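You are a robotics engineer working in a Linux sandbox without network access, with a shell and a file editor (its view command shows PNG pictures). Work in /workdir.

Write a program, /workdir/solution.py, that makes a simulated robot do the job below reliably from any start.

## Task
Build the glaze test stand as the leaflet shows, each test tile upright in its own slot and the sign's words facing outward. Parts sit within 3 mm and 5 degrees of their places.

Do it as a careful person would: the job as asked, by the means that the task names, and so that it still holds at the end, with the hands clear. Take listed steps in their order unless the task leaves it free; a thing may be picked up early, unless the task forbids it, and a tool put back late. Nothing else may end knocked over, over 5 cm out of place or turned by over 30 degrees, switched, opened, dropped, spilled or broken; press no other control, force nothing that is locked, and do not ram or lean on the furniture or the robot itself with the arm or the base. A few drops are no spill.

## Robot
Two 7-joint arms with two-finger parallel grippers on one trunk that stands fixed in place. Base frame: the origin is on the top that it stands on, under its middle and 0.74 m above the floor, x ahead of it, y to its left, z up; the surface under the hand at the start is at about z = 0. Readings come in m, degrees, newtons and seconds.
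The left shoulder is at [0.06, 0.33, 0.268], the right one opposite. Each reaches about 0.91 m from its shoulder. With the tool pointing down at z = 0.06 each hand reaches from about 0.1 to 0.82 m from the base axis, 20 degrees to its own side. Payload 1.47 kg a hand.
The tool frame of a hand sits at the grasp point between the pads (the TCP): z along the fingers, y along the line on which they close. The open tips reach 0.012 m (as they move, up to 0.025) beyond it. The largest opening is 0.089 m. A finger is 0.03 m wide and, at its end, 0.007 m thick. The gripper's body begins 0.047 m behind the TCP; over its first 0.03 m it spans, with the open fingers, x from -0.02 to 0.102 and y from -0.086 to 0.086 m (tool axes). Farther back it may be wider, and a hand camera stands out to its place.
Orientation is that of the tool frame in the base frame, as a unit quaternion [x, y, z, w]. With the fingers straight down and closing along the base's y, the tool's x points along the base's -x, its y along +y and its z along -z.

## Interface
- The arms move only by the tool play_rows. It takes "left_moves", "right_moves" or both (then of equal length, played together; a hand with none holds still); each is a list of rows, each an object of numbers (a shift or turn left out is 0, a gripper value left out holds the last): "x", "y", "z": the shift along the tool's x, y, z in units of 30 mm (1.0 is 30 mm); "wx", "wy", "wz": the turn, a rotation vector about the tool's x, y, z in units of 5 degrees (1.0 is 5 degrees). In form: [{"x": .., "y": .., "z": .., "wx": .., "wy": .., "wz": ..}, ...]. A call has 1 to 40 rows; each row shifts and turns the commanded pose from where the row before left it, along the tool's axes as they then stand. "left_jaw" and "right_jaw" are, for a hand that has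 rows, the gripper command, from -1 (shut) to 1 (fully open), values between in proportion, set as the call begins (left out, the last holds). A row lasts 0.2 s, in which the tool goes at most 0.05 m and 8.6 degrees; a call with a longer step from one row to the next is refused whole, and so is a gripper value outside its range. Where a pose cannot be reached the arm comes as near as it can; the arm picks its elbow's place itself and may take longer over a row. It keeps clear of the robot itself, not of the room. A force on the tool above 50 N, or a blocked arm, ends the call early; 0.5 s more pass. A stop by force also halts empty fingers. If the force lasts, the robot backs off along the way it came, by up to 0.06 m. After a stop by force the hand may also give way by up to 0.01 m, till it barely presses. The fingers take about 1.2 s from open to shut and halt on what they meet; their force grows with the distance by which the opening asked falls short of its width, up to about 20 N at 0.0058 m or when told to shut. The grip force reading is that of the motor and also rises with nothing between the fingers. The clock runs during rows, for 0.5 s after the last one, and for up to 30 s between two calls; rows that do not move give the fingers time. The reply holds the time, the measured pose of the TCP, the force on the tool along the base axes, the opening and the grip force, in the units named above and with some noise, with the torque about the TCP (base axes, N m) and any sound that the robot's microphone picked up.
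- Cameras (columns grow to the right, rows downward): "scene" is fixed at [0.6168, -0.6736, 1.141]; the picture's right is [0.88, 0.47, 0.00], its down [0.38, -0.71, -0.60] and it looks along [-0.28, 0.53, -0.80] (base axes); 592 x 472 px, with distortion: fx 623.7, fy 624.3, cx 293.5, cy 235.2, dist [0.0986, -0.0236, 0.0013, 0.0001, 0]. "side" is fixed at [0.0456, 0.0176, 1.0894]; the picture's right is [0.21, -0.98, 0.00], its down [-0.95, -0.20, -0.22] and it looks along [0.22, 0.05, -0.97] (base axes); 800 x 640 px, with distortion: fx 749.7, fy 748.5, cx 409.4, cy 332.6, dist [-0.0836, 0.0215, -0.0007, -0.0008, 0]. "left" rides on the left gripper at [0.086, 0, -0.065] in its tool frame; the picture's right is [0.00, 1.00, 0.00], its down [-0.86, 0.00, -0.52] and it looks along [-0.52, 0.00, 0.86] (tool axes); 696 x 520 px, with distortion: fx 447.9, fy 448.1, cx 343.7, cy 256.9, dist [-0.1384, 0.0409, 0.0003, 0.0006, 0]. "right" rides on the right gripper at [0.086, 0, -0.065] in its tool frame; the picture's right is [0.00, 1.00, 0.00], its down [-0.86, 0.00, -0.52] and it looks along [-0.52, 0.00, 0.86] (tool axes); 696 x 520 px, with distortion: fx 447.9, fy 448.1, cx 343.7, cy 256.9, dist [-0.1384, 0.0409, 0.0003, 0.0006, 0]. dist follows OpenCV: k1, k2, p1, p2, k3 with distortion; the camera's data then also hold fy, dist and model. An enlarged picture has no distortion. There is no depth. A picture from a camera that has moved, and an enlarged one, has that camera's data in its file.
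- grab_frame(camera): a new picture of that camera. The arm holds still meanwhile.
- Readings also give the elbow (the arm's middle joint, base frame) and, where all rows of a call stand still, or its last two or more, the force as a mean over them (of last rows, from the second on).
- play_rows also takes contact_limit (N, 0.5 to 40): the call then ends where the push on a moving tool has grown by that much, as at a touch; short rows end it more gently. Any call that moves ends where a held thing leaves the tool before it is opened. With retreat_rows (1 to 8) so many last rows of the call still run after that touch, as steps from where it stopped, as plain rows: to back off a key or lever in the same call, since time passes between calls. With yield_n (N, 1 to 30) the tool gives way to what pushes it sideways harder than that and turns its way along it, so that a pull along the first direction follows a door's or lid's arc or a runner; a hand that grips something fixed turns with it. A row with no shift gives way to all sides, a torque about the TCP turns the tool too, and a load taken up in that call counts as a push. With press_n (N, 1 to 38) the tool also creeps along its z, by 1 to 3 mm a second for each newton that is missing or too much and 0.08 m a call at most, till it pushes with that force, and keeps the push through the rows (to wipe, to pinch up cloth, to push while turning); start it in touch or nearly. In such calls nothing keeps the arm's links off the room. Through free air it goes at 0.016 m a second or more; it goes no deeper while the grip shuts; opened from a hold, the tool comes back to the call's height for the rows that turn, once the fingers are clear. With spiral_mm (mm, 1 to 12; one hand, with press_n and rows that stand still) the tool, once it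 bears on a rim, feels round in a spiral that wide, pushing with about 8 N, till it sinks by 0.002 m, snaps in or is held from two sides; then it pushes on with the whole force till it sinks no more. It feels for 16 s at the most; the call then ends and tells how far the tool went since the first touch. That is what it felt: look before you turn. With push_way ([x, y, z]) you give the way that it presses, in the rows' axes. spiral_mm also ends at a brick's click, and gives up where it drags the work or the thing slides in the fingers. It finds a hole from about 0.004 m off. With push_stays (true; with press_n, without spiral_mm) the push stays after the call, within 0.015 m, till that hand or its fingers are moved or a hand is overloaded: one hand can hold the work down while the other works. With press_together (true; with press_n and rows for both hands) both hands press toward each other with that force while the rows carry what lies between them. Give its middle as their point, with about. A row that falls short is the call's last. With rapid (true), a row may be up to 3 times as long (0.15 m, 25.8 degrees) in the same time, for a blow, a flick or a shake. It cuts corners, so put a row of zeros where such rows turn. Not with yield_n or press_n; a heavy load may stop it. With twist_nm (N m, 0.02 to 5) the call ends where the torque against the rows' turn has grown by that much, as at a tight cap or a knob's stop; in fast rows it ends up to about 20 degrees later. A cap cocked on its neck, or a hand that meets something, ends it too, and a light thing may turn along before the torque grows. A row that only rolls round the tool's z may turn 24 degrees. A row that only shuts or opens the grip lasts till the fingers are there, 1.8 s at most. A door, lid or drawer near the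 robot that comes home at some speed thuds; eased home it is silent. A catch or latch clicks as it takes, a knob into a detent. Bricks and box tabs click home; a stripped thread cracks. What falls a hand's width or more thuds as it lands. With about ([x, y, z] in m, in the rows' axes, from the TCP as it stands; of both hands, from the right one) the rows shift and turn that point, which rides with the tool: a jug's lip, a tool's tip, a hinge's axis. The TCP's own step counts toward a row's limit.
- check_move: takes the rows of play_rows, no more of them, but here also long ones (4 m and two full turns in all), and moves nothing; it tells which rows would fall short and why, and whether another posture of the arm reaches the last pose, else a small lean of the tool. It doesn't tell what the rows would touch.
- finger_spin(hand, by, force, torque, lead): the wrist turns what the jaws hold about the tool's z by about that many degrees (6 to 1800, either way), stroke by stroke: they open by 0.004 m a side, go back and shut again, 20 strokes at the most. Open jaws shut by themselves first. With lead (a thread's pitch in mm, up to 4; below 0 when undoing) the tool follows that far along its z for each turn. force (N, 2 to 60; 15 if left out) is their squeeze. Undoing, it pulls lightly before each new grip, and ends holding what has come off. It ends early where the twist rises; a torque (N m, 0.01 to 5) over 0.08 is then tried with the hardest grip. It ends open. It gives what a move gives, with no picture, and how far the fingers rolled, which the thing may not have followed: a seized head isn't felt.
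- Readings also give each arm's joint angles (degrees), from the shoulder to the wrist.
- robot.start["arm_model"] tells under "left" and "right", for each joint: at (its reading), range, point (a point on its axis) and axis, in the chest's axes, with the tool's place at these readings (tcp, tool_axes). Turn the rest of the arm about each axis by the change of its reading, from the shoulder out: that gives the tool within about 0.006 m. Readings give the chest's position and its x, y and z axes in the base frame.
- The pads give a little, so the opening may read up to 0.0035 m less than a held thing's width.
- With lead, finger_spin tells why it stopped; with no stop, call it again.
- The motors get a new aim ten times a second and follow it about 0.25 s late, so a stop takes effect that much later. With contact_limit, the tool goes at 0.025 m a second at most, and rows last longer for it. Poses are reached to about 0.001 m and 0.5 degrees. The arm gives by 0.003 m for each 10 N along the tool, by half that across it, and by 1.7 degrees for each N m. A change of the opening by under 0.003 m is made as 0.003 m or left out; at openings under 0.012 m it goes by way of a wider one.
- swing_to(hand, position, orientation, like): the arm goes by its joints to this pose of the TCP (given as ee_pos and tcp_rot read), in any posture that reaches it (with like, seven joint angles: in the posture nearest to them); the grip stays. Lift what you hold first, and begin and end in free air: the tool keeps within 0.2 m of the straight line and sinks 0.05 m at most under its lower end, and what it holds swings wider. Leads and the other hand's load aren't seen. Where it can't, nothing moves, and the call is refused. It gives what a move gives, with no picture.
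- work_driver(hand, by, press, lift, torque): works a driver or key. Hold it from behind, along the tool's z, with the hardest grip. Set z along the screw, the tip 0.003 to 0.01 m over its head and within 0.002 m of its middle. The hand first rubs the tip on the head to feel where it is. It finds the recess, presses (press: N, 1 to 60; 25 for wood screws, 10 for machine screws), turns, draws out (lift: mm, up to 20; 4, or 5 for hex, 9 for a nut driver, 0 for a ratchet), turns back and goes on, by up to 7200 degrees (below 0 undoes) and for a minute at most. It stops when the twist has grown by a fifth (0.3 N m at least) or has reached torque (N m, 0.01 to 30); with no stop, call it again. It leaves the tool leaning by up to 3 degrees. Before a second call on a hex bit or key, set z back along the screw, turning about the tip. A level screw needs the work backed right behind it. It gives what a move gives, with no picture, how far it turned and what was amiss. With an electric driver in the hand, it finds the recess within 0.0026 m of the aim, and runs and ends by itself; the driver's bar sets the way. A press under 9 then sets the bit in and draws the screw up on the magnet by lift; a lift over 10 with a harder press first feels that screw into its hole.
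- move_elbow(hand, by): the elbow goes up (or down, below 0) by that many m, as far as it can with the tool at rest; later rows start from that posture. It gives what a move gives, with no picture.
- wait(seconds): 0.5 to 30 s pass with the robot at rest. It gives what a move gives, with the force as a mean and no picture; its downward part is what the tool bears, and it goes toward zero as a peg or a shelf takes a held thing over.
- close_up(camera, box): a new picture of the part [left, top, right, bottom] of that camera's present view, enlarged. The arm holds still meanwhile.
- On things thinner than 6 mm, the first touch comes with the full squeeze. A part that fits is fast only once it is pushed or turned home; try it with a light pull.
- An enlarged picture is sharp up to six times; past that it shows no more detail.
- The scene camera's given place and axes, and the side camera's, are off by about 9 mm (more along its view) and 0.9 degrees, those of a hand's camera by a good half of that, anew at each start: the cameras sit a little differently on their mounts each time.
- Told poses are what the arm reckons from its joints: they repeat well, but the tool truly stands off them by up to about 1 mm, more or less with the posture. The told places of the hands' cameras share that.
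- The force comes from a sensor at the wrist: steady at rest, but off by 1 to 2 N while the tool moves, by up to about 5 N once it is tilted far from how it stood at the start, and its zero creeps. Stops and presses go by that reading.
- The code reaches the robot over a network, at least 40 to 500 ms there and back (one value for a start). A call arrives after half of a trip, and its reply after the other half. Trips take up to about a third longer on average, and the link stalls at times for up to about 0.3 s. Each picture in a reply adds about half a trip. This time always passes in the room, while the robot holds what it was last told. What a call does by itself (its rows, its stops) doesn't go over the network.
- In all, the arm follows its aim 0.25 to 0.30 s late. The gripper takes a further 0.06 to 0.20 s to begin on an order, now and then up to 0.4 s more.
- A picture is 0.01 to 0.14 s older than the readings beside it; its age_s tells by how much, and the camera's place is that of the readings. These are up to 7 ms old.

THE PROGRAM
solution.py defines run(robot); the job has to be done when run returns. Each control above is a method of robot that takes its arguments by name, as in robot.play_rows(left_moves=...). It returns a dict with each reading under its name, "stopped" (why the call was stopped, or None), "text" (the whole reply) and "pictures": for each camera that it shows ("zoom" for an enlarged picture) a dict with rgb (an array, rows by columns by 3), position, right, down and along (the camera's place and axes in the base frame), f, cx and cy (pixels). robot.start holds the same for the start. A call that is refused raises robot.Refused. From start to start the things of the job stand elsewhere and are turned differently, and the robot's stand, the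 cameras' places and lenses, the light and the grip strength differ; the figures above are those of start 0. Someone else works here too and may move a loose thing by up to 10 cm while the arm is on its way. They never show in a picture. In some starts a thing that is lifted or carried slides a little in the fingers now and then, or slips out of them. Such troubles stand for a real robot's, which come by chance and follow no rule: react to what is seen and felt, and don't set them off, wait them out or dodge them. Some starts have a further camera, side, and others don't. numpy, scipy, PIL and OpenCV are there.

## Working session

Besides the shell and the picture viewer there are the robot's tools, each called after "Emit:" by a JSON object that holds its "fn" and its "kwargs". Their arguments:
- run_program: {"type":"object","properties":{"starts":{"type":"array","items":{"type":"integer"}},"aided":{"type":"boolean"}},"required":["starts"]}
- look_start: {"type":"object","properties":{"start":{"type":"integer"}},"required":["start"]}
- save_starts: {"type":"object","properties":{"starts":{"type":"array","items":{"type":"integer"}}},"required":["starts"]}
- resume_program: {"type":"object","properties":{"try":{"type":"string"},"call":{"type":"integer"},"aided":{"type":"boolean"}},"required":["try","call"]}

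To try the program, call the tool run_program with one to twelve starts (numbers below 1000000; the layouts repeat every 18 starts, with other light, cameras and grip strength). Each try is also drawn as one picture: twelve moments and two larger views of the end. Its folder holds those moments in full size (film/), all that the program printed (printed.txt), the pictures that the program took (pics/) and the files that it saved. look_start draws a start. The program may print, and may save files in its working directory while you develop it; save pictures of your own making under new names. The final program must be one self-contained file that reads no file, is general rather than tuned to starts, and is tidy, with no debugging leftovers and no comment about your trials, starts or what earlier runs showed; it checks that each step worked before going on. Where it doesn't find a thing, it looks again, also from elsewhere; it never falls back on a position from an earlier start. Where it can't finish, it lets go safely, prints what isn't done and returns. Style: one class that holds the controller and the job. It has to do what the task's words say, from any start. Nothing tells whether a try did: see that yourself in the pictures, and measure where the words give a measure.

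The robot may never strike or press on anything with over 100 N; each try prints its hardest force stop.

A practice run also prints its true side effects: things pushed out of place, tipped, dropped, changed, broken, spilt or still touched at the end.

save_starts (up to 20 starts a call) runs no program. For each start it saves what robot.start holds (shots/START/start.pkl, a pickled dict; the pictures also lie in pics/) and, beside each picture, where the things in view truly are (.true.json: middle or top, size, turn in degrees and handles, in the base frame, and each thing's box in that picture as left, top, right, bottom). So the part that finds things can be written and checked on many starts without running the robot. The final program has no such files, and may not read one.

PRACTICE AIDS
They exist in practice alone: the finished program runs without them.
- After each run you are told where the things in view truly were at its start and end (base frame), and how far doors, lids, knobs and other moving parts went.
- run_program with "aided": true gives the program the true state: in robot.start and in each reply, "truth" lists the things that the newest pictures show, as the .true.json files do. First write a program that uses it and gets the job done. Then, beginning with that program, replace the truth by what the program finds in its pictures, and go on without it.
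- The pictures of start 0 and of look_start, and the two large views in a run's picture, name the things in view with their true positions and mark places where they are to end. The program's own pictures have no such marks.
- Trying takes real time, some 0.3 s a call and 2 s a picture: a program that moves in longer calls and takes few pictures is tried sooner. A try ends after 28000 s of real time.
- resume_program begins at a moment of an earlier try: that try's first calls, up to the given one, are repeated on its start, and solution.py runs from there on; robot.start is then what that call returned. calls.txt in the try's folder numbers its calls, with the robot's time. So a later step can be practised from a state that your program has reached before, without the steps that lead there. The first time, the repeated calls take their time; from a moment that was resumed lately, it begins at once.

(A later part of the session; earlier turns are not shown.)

View /workdir/v/a.png

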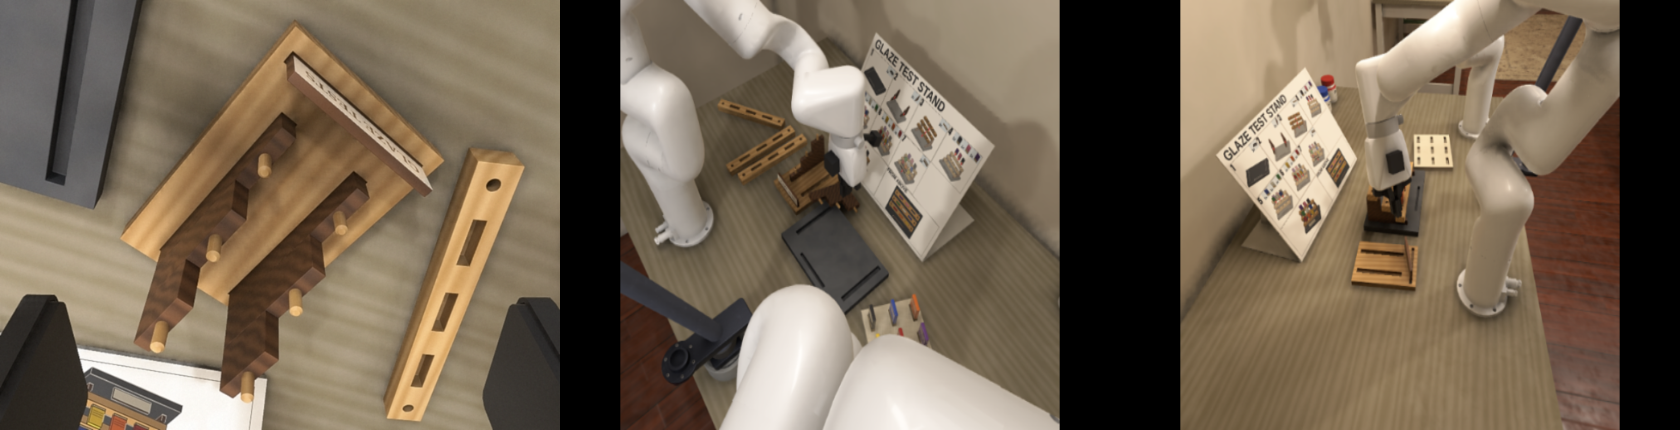

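```bash
cd /workdir; ls; wc -l src/*.py; cat src/a_head.py
```

```text
__pycache__
cal0.pkl
devrec.py
devrun.py
devtools.py
ed.py
exp_survey.py
explore_base.py
final.py
m1.py
m2.py
m3.py
m4.py
m5.py
m6.py
m7.py
m8.py
m9.py
meas.py
mk.sh
mont.py
off.py
pics
runs
shots
show.py
solution.py
src
start0
summ.sh
t_cal.py
t_cal2.py
t_cal3.py
t_cal4.py
t_cmd.py
t_find.py
t_m.py
t_plan.py
t_rail.py
t_tile.py
t_tile2.py
t_tile3.py
t_z.py
v
x_side.py
x_side2.py
  278 src/a_head.py
  148 src/b_arm.py
  185 src/c_see.py
  158 src/d_find.py
  266 src/e_job.py
 1035 total
"""Builds the glaze test stand with the two arms and their hand cameras.

Lengths are in mm, angles in degrees, poses are 4x4 matrices in the base frame.
A part's own frame sits in the middle of its foot, with x from the stand's front
to its back and y along the rails.
"""
import itertools
from types import SimpleNamespace as Record

import cv2
import numpy as np
from scipy.optimize import linear_sum_assignment
from scipy.spatial.transform import Rotation


def frame(x=0.0, y=0.0, z=0.0, yaw=0.0, pitch=0.0, roll=0.0):
    pose = np.eye(4)
    pose[:3, :3] = Rotation.from_euler("ZYX", [yaw, pitch, roll], degrees=True).as_matrix()
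    pose[:3, 3] = x, y, z
    return pose


def step(vector):
    """The pose of a shift and a rotation vector."""
    pose = np.eye(4)
    pose[:3, :3] = Rotation.from_rotvec(vector[3:], degrees=True).as_matrix()
    pose[:3, 3] = vector[:3]
    return pose


def between(a, b):
    """The shift and rotation vector that lead from pose a to pose b, in a's axes."""
    pose = inverse(a) @ b
    return np.r_[pose[:3, 3], Rotation.from_matrix(pose[:3, :3]).as_rotvec(degrees=True)]


def inverse(pose):
    return np.linalg.inv(pose)


def apply(pose, points):
    return np.asarray(points, float) @ pose[:3, :3].T + pose[:3, 3]


def unit(vectors):
    return vectors / (np.linalg.norm(vectors, axis=-1, keepdims=True) + 1e-12)


def raised(pose, height):
    return frame(z=height) @ pose


def heading(pose):
    return np.degrees(np.arctan2(-pose[0, 1], pose[1, 1]))


def lean(pose):
    return np.degrees(np.arccos(np.clip(pose[2, 2], -1, 1)))


def line(a, b, radius=0.0, outward=(0, 0, 0)):
    """An edge; one with a radius is the outline of a rounding on its outward side."""
    return np.r_[a, b, radius, outward].astype(float)


def outline(corners):
    return [line(a, b) for a, b in zip(corners, np.roll(corners, -1, 0))]


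def rim(x, y, depth, width, z):
    signs = (-1, -1), (1, -1), (1, 1), (-1, 1)
    return outline([(x + i * depth / 2, y + j * width / 2, z) for i, j in signs])


def ring(x, y, radius, z):
    angles = np.arange(10) * np.pi / 5
    radius /= np.cos(np.pi / 10)
    return outline([(x + radius * np.cos(a), y + radius * np.sin(a), z) for a in angles])


def uprights(depth, width, low, high):
    return [line((*edge[:2], low), (*edge[:2], high)) for edge in rim(0, 0, depth, width, 0)]


def box(x, y, depth, width, low, high):
    return (x - depth / 2, y - width / 2, low), (x + depth / 2, y + width / 2, high)


def corners(boxes):
    picks = np.array(list(itertools.product((0, 1), repeat=3)))
    return np.asarray(boxes, float)[:, picks, np.arange(3)].reshape(-1, 3)


def shape(boxes, edges, spacing, **more):
    """A model: solid boxes, and points along the edges that a camera can see."""
    points, rest = [], []
    for edge in edges:
        a, b = edge[:3], edge[3:6]
        length = np.linalg.norm(b - a)
        count = max(1, int(length / spacing) - 1)
        points += list(np.linspace(a, b, count + 2)[1:-1])
        rest += [np.r_[(b - a) / length, edge[6:]]] * count
    rest = np.array(rest)
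    return Record(boxes=np.array(boxes, float), points=np.array(points), ways=rest[:, :3],
                  radii=rest[:, 3], outward=unit(rest[:, 4:]), **more)


def slab(depth, width, height, slots, spacing, extra=(), low=0.0):
    top = rim(0, 0, depth, width, height)
    for slot in slots:
        top += rim(*slot, height)
    edges = top + rim(0, 0, depth, width, low) + uprights(depth, width, low, height) + list(extra)
    return shape([box(0, 0, depth, width, 0, height)], edges, spacing, top=np.array(top))


def stepped_side():
    profile = [(-60, CHAMFER), (-60, 26), (-20, 26), (-20, 56), (20, 56), (20, 86), (60, 86), (60, CHAMFER)]
    edges = [line((x, -5, z), (x, 5, z)) for x, z in profile]
    for y in (-5, 5):
        edges += outline([(x, y, z) for x, z in profile])
    boxes = []
    for x, z in STEPS:
        boxes += [box(x, 0, 40, 10, 0, z), box(x, 0, 5, 5, z, z + 15)]
        edges += [line((x, 0, z + 2), (x, 0, z + 13), 3.5, way)
                  for way in ((1, 0, 0), (-1, 0, 0), (0, 1, 0), (0, -1, 0))]
    return shape(boxes, edges, 1.5)


def test_tile():
    edges = rim(0, 0, 8, 34, CHAMFER) + uprights(8, 34, CHAMFER, 16) + rim(0, 0, 8, 34, 16)
    x, y, z, radius = 2.5, 15.5, 53.6, 1.4
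    for i in (-1, 1):
        edges += [line((x * i, y * j, 18), (x * i, y * j, z), radius, (i, j, 0)) for j in (-1, 1)]
        edges += [line((x * i, -y, z), (x * i, y, z), radius, (i, 0, 1)),
                  line((-x, y * i, z), (x, y * i, z), radius, (0, i, 1))]
    return shape([box(0, 0, 8, 34, 0, 55)], edges, 1.0)


def leaflet():
    top = 135, 265
    sheet = outline([(0, -210, 0), (0, 210, 0), (top[0], 210, top[1]), (top[0], -210, top[1])])
    shares = np.linspace(0, 1, 13)
    return shape([((a * top[0], -210, a * top[1]), (195, 210, b * top[1]))
                  for a, b in zip(shares, shares[1:])], sheet, 12.0)


def finger_outlines():
    edges = []
    for s in (-1, 1):
        edges += [line((11, s * 44.35, 10.48), (-11, s * 44.35, 10.48)),
                  line((-13.73, s * 44.35, 7), (-13.73, s * 44.35, -16)),
                  line((15, s * 47.0, 11.29), (15, s * 50.7, 11.29)),
                  line((15, s * 52.62, 8), (15, s * 52.62, -1)),
                  line((9, s * 58.0, 0), (9, s * 58.1, -16))]
    return shape(np.zeros((0, 2, 3)), edges, 0.6)


def fingertip(opening):
    """How far the fingers reach beyond the TCP."""
    return 12 + 55 * (np.cos(np.arcsin((opening / 2 - 8.9) / 55)) - 0.7644)


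def gripper_boxes(opening):
    h, tip = opening / 2, fingertip(opening)
    boxes = [((-22, -52, -130), (30, 52, -47)), ((-58, -16, -118), (-32, 16, -80)),
             ((30, -14, -135), (110, 14, -64)), ((-48, -48, -300), (48, 48, -130))]
    for x, inner, outer, low, high in ((16, 0, 7, tip - 38, tip), (8.5, 7, 14, tip - 38, tip - 10),
                                       (14, 2, 19, tip - 56, tip - 36), (7, 14, 34, -50, tip - 52),
                                       (7, 30, min(53, 86 - h), -55, -38)):
        boxes += [((-x, h + inner, low), (x, h + outer, high)),
                  ((-x, -h - outer, low), (x, -h - inner, high))]
    return np.array(boxes, float)


def solids(pose, boxes):
    """Boxes as rows of middle, three axes and half sizes."""
    boxes = np.asarray(boxes, float).reshape(-1, 2, 3)
    rows = np.empty((len(boxes), 5, 3))
    rows[:, 0], rows[:, 1:4] = apply(pose, boxes.mean(1)), pose[:3, :3].T
    rows[:, 4] = (boxes[:, 1] - boxes[:, 0]) / 2
    return rows


def gap(these, those):
    """A lower bound of the distance between two sets of solids; below 0 they overlap."""
    apart = np.linalg.norm(these[:, None, 0] - those[None, :, 0], axis=2)
    apart -= np.linalg.norm(these[:, 4], axis=1)[:, None] + np.linalg.norm(those[:, 4], axis=1)
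    i, j = np.nonzero(apart < 30)
    if not len(i):
        return 30.0
    a, b = these[i], those[j]
    crossed = np.cross(a[:, 1:4, None], b[:, None, 1:4]).reshape(-1, 9, 3)
    axes = np.concatenate([a[:, 1:4], b[:, 1:4], unit(crossed)], 1)
    room = np.abs(axes @ (a[:, 0] - b[:, 0])[..., None])
    for solid in (a, b):
        room -= np.abs(axes @ solid[:, 1:4].transpose(0, 2, 1)) @ solid[:, 4, :, None]
    room[np.linalg.norm(axes, axis=2) < 0.5] = -np.inf
    return min(30.0, room.max(1).min())


def hidden(points, eye, blockers):
    """Which of the points lie behind one of the solids."""
    if not len(blockers) or not len(points):
        return np.zeros(len(points), bool)
    origin = np.einsum("bij,bj->bi", blockers[:, 1:4], eye - blockers[:, 0])
    rays = np.einsum("bij,nj->nbi", blockers[:, 1:4], points - eye) + 1e-9
    a, b = (-blockers[:, 4] - origin) / rays, (blockers[:, 4] - origin) / rays
    enter, leave = np.minimum(a, b).max(2), np.maximum(a, b).min(2)
    return ((enter < leave) & (enter > 0) & (enter < 1)).any(1)


def project(view, points):
    local = apply(inverse(view.pose), points)
    return view.centre + view.f * local[..., :2] / np.maximum(local[..., 2:], 1.0)


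def sample(image, pixels):
    grid = pixels.reshape(len(pixels), -1, 2).astype(np.float32)
    values = cv2.remap(image, grid, None, cv2.INTER_LINEAR, borderMode=cv2.BORDER_REPLICATE)
    return values.reshape(pixels.shape[:-1] + image.shape[2:])


def contrasts(colours):
    """Colours without the cast, brightness and contrast that they share."""
    colours = colours - colours.mean(0)
    return colours / colours.std()


CHAMFER = 1.8
STEPS = (-40, 26), (0, 56), (40, 86)
SLOTS = 58, 0, -58
ROWS = ("red", "orange", "yellow"), ("green", "white", "blue"), ("purple", "pink", "black")
SLOT_FLOOR = 7
SIDE_SEATS = [frame(12, y, SLOT_FLOOR) for y in (-100, 100)]
RAIL_SEATS = [frame(12 + x, 0, SLOT_FLOOR + z) for x, z in STEPS]
TILE_SEATS = [frame(0, y, 6) for y in SLOTS]
SIGN_SEAT = frame(-68, 0, SLOT_FLOOR)
BLOCK_SEATS = [("side", frame(15, -28, 6)), ("side", frame(15, 28, 6)), ("sign", frame(-71, 0, 6))]
SETTER_SEATS = [("tile", frame(x, y, 6)) for x in (-52, 0, 52) for y in SLOTS]

SHAPES = {
    "plinth": slab(166, 250, 18, [(12, -100, 121.2, 11.2), (12, 100, 121.2, 11.2),
                                  (-68, 0, 7.2, 101.2)], 2.0),
    "block": slab(170, 116, 15, [(15, -28, 122.4, 12), (15, 28, 122.4, 12), (-71, 0, 8, 102.4)], 2.5),
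    "setter": slab(140, 176, 15, [(x, y, 10.3, 36.4) for x in (-52, 0, 52) for y in SLOTS], 2.5),
    "rail": slab(28, 228, 18, [(0, y, 9.2, 35.2) for y in SLOTS], 1.5,
                 ring(0, -100, 4.3, 18) + ring(0, 100, 4.3, 18)),
    "sign": slab(6, 100, 36, [], 1.2, low=CHAMFER),
    "side": stepped_side(),
    "tile": test_tile(),
    "leaflet": leaflet(),
    "fingers": finger_outlines(),
}

GLAZES = {"red": (170, 85, 80), "orange": (210, 110, 65), "yellow": (200, 165, 70),
          "green": (75, 115, 75), "white": (200, 198, 195), "blue": (90, 105, 160),
          "purple": (100, 65, 125), "pink": (200, 125, 155), "black": (75, 75, 75)}

GRIPS = {  # width, height of the fingertips, heading, spots, cost
    "side": [(10, 38, 0, [(12, 0), (0, 0), (24, 0)], 0)],
    "rail": [(28, 3, 90, [(0, y) for y in (0, -20, 20, -45, 45)], 0)],
    "tile": [(34, 33, 0, [(0, 0)], 0), (8, 33, 90, [(0, 0)], 0.8)],
    "sign": [(6, 21, 90, [(0, -29), (0, 29)], 0)],
}

HANDS = "left", "right"
OTHER = {"left": "right", "right": "left"}
DOWN = frame(pitch=180)
CAMERA_TILT = 31.13
CAMERA_MOUNT = frame(86.6, 0, -65, pitch=-CAMERA_TILT) @ frame(yaw=90)
WIDEST = 88.7
LOOKOUTS = (("right", 280, -200), ("left", 280, 330), ("left", 300, 50), ("right", 300, -420),
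            ("left", 380, 480), ("right", 400, -100), ("left", 200, 200), ("right", 200, -250))
RESTS = {"left": frame(220, 690, 400, 200) @ DOWN, "right": frame(220, -690, 400, 160) @ DOWN}
ROW_KEYS = "x", "y", "z", "wx", "wy", "wz"
ROW_UNITS = np.array([30, 30, 30, 5, 5, 5])
```

```bash
cd /workdir; cat src/b_arm.py src/c_see.py
```

```text
class StandBuilder:
    """The controller of both arms and the job."""

    def __init__(self, robot):
        self.robot = robot
        self.reply = robot.start
        self.arms = robot.start["arm_model"]
        self.lens = {hand: robot.start["pictures"][hand] for hand in HANDS}
        self.chest = np.eye(4)
        self.chest[:3, 3] = 1000 * np.array(robot.start["chest position"])
        self.aim = {hand: self.tool(hand) for hand in HANDS}
        self.mount = {hand: CAMERA_MOUNT for hand in HANDS}
        self.random = np.random.default_rng(0)
        self.parts = []
        self.fixtures = solids(np.eye(4), [box(0, 0, 130, 130, 0, 600)] + [
            box(*self.shoulder(hand)[:2], 130, 130, 0, 330) for hand in HANDS])

    # Arms

    def tool(self, hand):
        pose = np.eye(4)
        pose[:3, :3] = Rotation.from_quat(self.reply[f"{hand}_tcp_rot"]).as_matrix()
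        pose[:3, 3] = 1000 * np.array(self.reply[f"{hand}_ee_pos"])
        return pose

    def opening(self, hand):
        return 1000 * self.reply[f"{hand}_opening"]

    def joints(self, hand):
        return np.array(self.reply[f"{hand}_joint angles"], float)

    def shoulder(self, hand):
        return apply(self.chest, 1000 * np.array(self.arms[hand]["point"][0]))

    def bearing(self, hand, pose):
        dx, dy, _ = pose[:3, 3] - self.shoulder(hand)
        return np.degrees(np.arctan2(dy, dx))

    def wrist_turn(self, hand, pose):
        """The hand's heading against the arm's; the wrist cannot pass through 0 or 360."""
        return (heading(pose) - self.bearing(hand, pose)) % 360

    def forward(self, hand, joints):
        """The tool's pose at these joint angles, and each joint's point and axis."""
        arm, pose, points, axes = self.arms[hand], self.chest, [], []
        for angle, point, axis in zip(joints - arm["at"], 1000 * np.array(arm["point"]), arm["axis"]):
            points.append(apply(pose, point))
            axes.append(pose[:3, :3] @ axis)
            turn = step(np.r_[0, 0, 0, angle * unit(np.array(axis))])
            turn[:3, 3] = point - turn[:3, :3] @ point
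            pose = pose @ turn
        tool = np.eye(4)
        tool[:3, :3], tool[:3, 3] = np.array(arm["tool_axes"]).T, 1000 * np.array(arm["tcp"])
        return pose @ tool, np.array(points), np.array(axes)

    def posture(self, hand, goal):
        """Joint angles for a pose with the elbow up, or None if it is out of easy reach."""
        side = 1 if hand == "right" else -1
        joints = np.array([side * self.bearing(hand, goal), -10, 0, 120, 0, 65,
                           side * (180 - self.wrist_turn(hand, goal))], float)
        free = [0, 1, 3, 4, 5, 6]
        for _ in range(30):
            pose, points, axes = self.forward(hand, joints)
            miss = (between(pose, goal).reshape(2, 3) @ pose[:3, :3].T).ravel() * [1, 1, 1, 4, 4, 4]
            if np.abs(miss).max() < 0.5:
                low, high = np.array(self.arms[hand]["range"]).T
                margin = np.minimum(joints - low, high - joints)
                apart = np.linalg.norm((np.r_[points[5:6], [pose[:3, 3]]] - self.shoulder(OTHER[hand]))[:, :2], axis=1)
                return joints if (margin > [10, 10, 0, 4, 15, 8, 20]).all() and (apart > (220, 170)).all() else None
            slopes = np.c_[np.radians(np.cross(axes, pose[:3, 3] - points)), 4 * axes][free].T
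            change = np.linalg.solve(slopes.T @ slopes + 0.01 * np.eye(6), slopes.T @ miss)
            joints[free] += change * min(1, 20 / np.abs(change).max())
        return None

    def path(self, hand, start, goal, pace=40.0):
        """Poses from start to goal, turning the way round that the wrist allows.

        A short way is straight; a long one bends round the shoulder.
        """
        turn = (heading(goal) - heading(start) + 180) % 360 - 180
        sweep = self.bearing(hand, goal) - self.bearing(hand, start)
        if abs(turn) > 15:
            swept = self.wrist_turn(hand, goal) - self.wrist_turn(hand, start) + sweep
            turn += 360 * round((swept - turn) / 360)
        tilt = between(frame(yaw=turn) @ start, goal)[3:]
        if np.linalg.norm(goal[:2, 3] - start[:2, 3]) < 120:
            sweep = 0.0
        centre = self.shoulder(hand)
        a, b = start[:3, 3] - centre, apply(frame(yaw=-sweep), goal[:3, 3] - centre)
        length = np.hypot(np.linalg.norm(b - a), np.radians(sweep) * np.linalg.norm([a[:2], b[:2]], axis=1).max())
        count, poses = int(np.ceil(max(1, length / pace, (abs(turn) + np.linalg.norm(tilt)) / 8))), []
        for share in np.arange(1, count + 1) / count:
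            pose = frame(yaw=share * turn) @ start @ step(np.r_[0, 0, 0, share * tilt])
            pose[:3, 3] = centre + apply(frame(yaw=share * sweep), a + share * (b - a))
            poses.append(pose)
        return poses

    def play(self, hand, poses, opening=None, **options):
        """Moves through the poses. True if nothing stopped the hand."""
        if opening is not None:
            options[f"{hand}_jaw"] = float(np.clip(2 * opening / WIDEST - 1, -1, 1))
        for first in range(0, len(poses), 40):
            rows, length = [], 0.0
            for pose in poses[first:first + 40]:
                change = between(self.aim[hand], pose) / ROW_UNITS
                length += 30 * np.linalg.norm(change[:3])
                rows.append({key: float(v) for key, v in zip(ROW_KEYS, change) if abs(v) > 1e-7})
                self.aim[hand] = pose
            self.reply = self.robot.play_rows(**{f"{hand}_moves": rows}, **options)
            miss = np.abs(between(self.aim[hand], self.tool(hand))).max()
            stopped = self.lost_load(hand) or self.reply["stopped"] or miss > 3 + length / 100
            if stopped or length > 60:
                self.aim[hand] = self.tool(hand)
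            if stopped:
                return False
        return True

    def lost_load(self, hand):
        """Notices when the held part has slipped out of the fingers."""
        part = self.held(hand)
        if part is None or self.opening(hand) > part.width - 3.5:
            return False
        part.pose, part.hand, part.known = self.tool(hand) @ part.grip, None, False
        return True

    def move(self, hand, *goals, pace=40.0, **options):
        poses = [self.aim[hand]]
        for goal in goals:
            poses += self.path(hand, poses[-1], goal, pace) + [goal]
        return self.play(hand, poses[1:], **options)

    def set_jaw(self, hand, opening):
        self.play(hand, [self.aim[hand]] * 3, opening)

    def swing(self, hand, goal):
        """Goes by the joints to a pose in free air, in the posture with the elbow up."""
        joints = self.posture(hand, goal)
        if joints is None:
            return False
        try:
            self.reply = self.robot.swing_to(
                hand=hand, position=list(goal[:3, 3] / 1000), like=list(joints),
                orientation=list(Rotation.from_matrix(goal[:3, :3]).as_quat()))
        except self.robot.Refused:
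            return False
        self.aim[hand] = self.tool(hand)
        return not self.reply["stopped"]

    # Cameras

    def look(self, hand, points=None, margin=12):
        """A picture from a hand camera, enlarged to the given points."""
        lens = self.lens[hand]
        size = np.array(lens["rgb"].shape[1::-1])
        low, high = np.zeros(2), size
        if points is not None:
            local = apply(inverse(self.tool(hand) @ self.mount[hand]), points)
            rays = np.clip(local[:, :2] / np.maximum(local[:, 2:], 1.0), -1.0, 1.0)
            squared = (rays ** 2).sum(1, keepdims=True)
            rays *= 1 + lens["dist"][0] * squared + lens["dist"][1] * squared ** 2
            pixels = np.clip(lens["f"] * rays + (lens["cx"], lens["cy"]), 0, size)
            extent = size * np.clip(((np.ptp(pixels, axis=0) + 2 * margin) / size).max(), 1 / 6, 1)
            low = np.clip((pixels.min(0) + pixels.max(0) - extent) / 2, 0, size - extent)
            high = low + extent
        reply = self.robot.close_up(camera=hand, box=[int(v) for v in (*low, *high)])
        picture = reply["pictures"]["zoom"]
        told = np.eye(4)
        axes = np.stack([picture[key] for key in ("right", "down", "along")], 1)
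        told[:3, :3] = Rotation.from_matrix(axes).as_matrix()
        told[:3, 3] = 1000 * np.array(picture["position"])
        tool = self.aim[hand] = told @ inverse(CAMERA_MOUNT)
        for part in self.parts:
            if part.hand == hand:
                part.pose = tool @ part.grip
        other = OTHER[hand]
        hands = np.concatenate([solids(tool, np.delete(gripper_boxes(self.opening(hand)), 2, 0)),
                                solids(self.tool(other), gripper_boxes(self.opening(other)))])
        return Record(image=cv2.GaussianBlur(picture["rgb"].astype(np.float32), (0, 0), 0.7),
                      f=picture["f"], centre=np.array([picture["cx"], picture["cy"]]),
                      pose=tool @ self.mount[hand], tool=tool, hands=hands)

    def bodies(self, parts):
        return np.concatenate([np.zeros((0, 5, 3))]
                              + [solids(part.pose, SHAPES[part.kind].boxes) for part in parts])

    def in_sight(self, view, points, parts):
        """Which of these points on the parts the picture shows."""
        own = self.bodies(parts)
        own[:, 4] -= 0.05
        others = [p for p in self.parts if p.known and not any(p is q for q in parts)]
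        others = np.concatenate([self.bodies(others), view.hands])
        others[:, 4] += 0.8
        pixels = project(view, points)
        seen = ((pixels > 4) & (pixels < np.array(view.image.shape[1::-1]) - 5)).all(1)
        seen[seen] = ~hidden(points[seen], view.pose[:3, 3], np.concatenate([own, others]))
        return seen

    def visible_edges(self, view, parts, most):
        """Points on the parts' edges that the picture shows, and the edges' directions."""
        found = []
        for part in parts:
            model = SHAPES[part.kind]
            points = apply(part.pose, model.points)
            ways, outward = model.ways @ part.pose[:3, :3].T, model.outward @ part.pose[:3, :3].T
            across = np.cross(ways, unit(points - view.pose[:3, 3]))
            facing = (unit(across) * outward).sum(1)
            bulge = unit(across) * np.sign(facing)[:, None]
            usable = ((model.radii == 0) | (np.abs(facing) > 0.707)) & (np.linalg.norm(across, axis=1) > 0.25)
            points += bulge * model.radii[:, None]
            found.append(np.stack([points, ways, points + 0.5 * bulge * model.radii[:, None]], 1)[usable])
        found = np.concatenate(found)
        found = found[self.in_sight(view, found[:, 2], parts)]
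        if len(found) > most:
            found = found[np.linspace(0, len(found) - 1, most).astype(int)]
        return found[:, 0], found[:, 1]

    def edge_clues(self, view, parts, base, spread, reach, most):
        """For points on the parts' edges: how they shift in the picture as the pose changes,
        and the offsets and strengths of the picture's edges near them."""
        points, ways = self.visible_edges(view, parts, most)
        if len(points) < 5:
            return np.zeros((0, 6)), np.zeros((0, 5)), np.zeros((0, 5))
        pixels = project(view, points)
        along = unit(project(view, points + 0.1 * ways) - pixels)
        normal = along[:, ::-1] * (1, -1)
        slopes = np.stack([((project(view, apply(base @ step(change) @ inverse(base), points)) - pixels)
                            * normal).sum(1) * 100 for change in np.diag(spread) / 100], 1)
        if reach is None:
            reach = np.clip(2.5 * np.percentile(np.linalg.norm(slopes, axis=1), 90), 8, 160)
        stride = max(0.5, reach / 60)
        image = view.image if stride < 1 else cv2.GaussianBlur(view.image, (0, 0), 0.6 * stride)
        offsets = np.arange(-reach - 2 * stride, reach + 2.1 * stride, stride)
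        across = pixels[:, None] + offsets[:, None] * normal[:, None]
        profile = np.mean([sample(image, across + k * max(1.0, stride) * along[:, None])
                           for k in (-3, -1.5, 0, 1.5, 3)], 0)
        span = max(1, round(1 / stride))
        change = np.linalg.norm(profile[:, 2 * span:] - profile[:, :-2 * span], axis=2)
        contrast = change / (profile[:, span:-span].mean(2) + 40)
        before, here, after = change[:, :-2], change[:, 1:-1], change[:, 2:]
        peaks = np.where((here >= before) & (here > after), contrast[:, 1:-1], 0)
        fine = np.clip(0.5 * (before - after) / (before - 2 * here + after - 1e-6), -0.5, 0.5)
        best = np.argsort(-peaks, axis=1)[:, :5]
        offsets = np.take_along_axis(offsets[span + 1:-span - 1] + stride * fine, best, 1)
        peaks = np.take_along_axis(peaks, best, 1) ** 2
        return slopes, offsets, peaks / (peaks + 0.08 ** 2)

    def fit(self, views, parts, spread, base=None):
        """Moves the parts as one until their edges meet those in the pictures.

        spread is the uncertainty of shift and turn in the axes of base. Returns the share
        of the visible edges that were found, or 0 if too few are in view.
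        """
        base = parts[0].pose if base is None else base
        local = [inverse(base) @ part.pose for part in parts]
        spread, total, share = np.array(spread, float), np.zeros(6), 0.0
        for reach, tries, most in ((None, 150, 220), (8.0, 1, 500), (4.0, 1, 500)):
            clues = [self.edge_clues(view, parts, base, spread, reach, most) for view in views]
            slopes, offsets, strengths = (np.concatenate(c) for c in zip(*clues))
            if len(slopes) < 15:
                return 0.0
            guesses = self.random.normal(size=(tries, 6)) * np.linspace(0, 1.5, tries)[:, None]
            widest = max(2.0, np.abs(offsets).max() / 12)
            for width in np.geomspace(widest, max(1.0, widest / 6), 7):
                misses = offsets - (guesses @ slopes.T)[..., None]
                weights = strengths * np.exp(-0.5 * (misses / width) ** 2)
                nearest = weights.argmax(2)[..., None]
                weights, misses = (np.take_along_axis(v, nearest, 2)[..., 0] for v in (weights, misses))
                weighted = weights[:, None] * slopes.T / width ** 2
                pull = (weighted @ misses[..., None])[..., 0] - guesses - total
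                guesses += np.linalg.solve(weighted @ slopes + np.eye(6), pull[..., None])[..., 0]
            best = (weights.sum(1) - 0.5 * ((guesses + total) ** 2).sum(1)).argmax()
            total += guesses[best]
            base = base @ step(guesses[best] * spread)
            for part, pose in zip(parts, local):
                part.pose = base @ pose
            share = weights[best].mean()
        return share

    def viewpoint(self, hand, point, distance, yaw, tilt):
        """The tool pose from which the camera looks at a point."""
        camera = frame(yaw=yaw, pitch=tilt) @ DOWN @ self.mount[hand]
        camera[:3, 3] = np.array(point) - distance * camera[:3, 2]
        return camera @ inverse(self.mount[hand])

    def fit_fingers(self, hand, views, mount, spread):
        views = [Record(**{**vars(view), "pose": mount, "hands": view.hands[:0]}) for view in views]
        fingers = Record(kind="fingers", pose=np.eye(4))
        parts, self.parts = self.parts, []
        share = self.fit(views, [fingers], spread, mount)
        self.parts = parts
        return share, inverse(fingers.pose) @ mount

    def calibrate(self, hand):
        """Finds how the camera sits on the hand from the outlines of the open fingers."""
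        view = self.look(hand)
        fits = [self.fit_fingers(hand, [view], CAMERA_MOUNT @ frame(z=z), (4, 4, 4, 0.3, 0.3, 0.5))
                for z in (0, 7, -7, 14, -14, 21, -21)]
        self.mount[hand] = max(fits, key=lambda fit: fit[0])[1]
        tips = [corners([box(0, y, 30, 16, -16, 13)]) for y in (-52, 52)]
        views = [self.look(hand, apply(self.tool(hand), points)) for points in tips]
        share, self.mount[hand] = self.fit_fingers(hand, views, self.mount[hand], (1, 1, 1, 0.5, 0.5, 0.5))
        return view if share > 0.65 else None

    def level_camera(self, hand):
        """Removes the tilt left in the camera's mount: it shifts the plinth opposite ways
        when seen from opposite sides."""
        plinth, seen = self.plinth, []
        for yaw in (180, 0):
            goal = self.viewpoint(hand, plinth.pose[:3, 3], 400, yaw, 25)
            if self.posture(hand, goal) is None or not self.travel(hand, goal):
                return
            view = self.look(hand, self.outline_of(plinth))
            if self.fit([view], [plinth], (4, 4, 0, 0, 0, 1)) < 0.6:
                return
            seen.append(plinth.pose)
        middle = seen[0] @ step(between(*seen) / 2)
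        plinth.pose = middle
        if self.fit([view], [plinth], (0, 0, 0, 0.4, 0.4, 0), view.tool) > 0.6:
            self.mount[hand] = inverse(view.tool) @ middle @ inverse(plinth.pose) @ view.pose
        plinth.pose = middle

    def outline_of(self, *parts):
        return np.concatenate([apply(part.pose, corners(SHAPES[part.kind].boxes)) for part in parts])

    def colour(self, view, part, points):
        """A list with the logarithm of the middle colour at these points, empty if they are hidden."""
        points = apply(part.pose, points)
        points = points[self.in_sight(view, points, [part])]
        if len(points) < 6:
            return []
        return [np.log(np.median(sample(view.image, project(view, points)), axis=0).ravel() + 8)]
```

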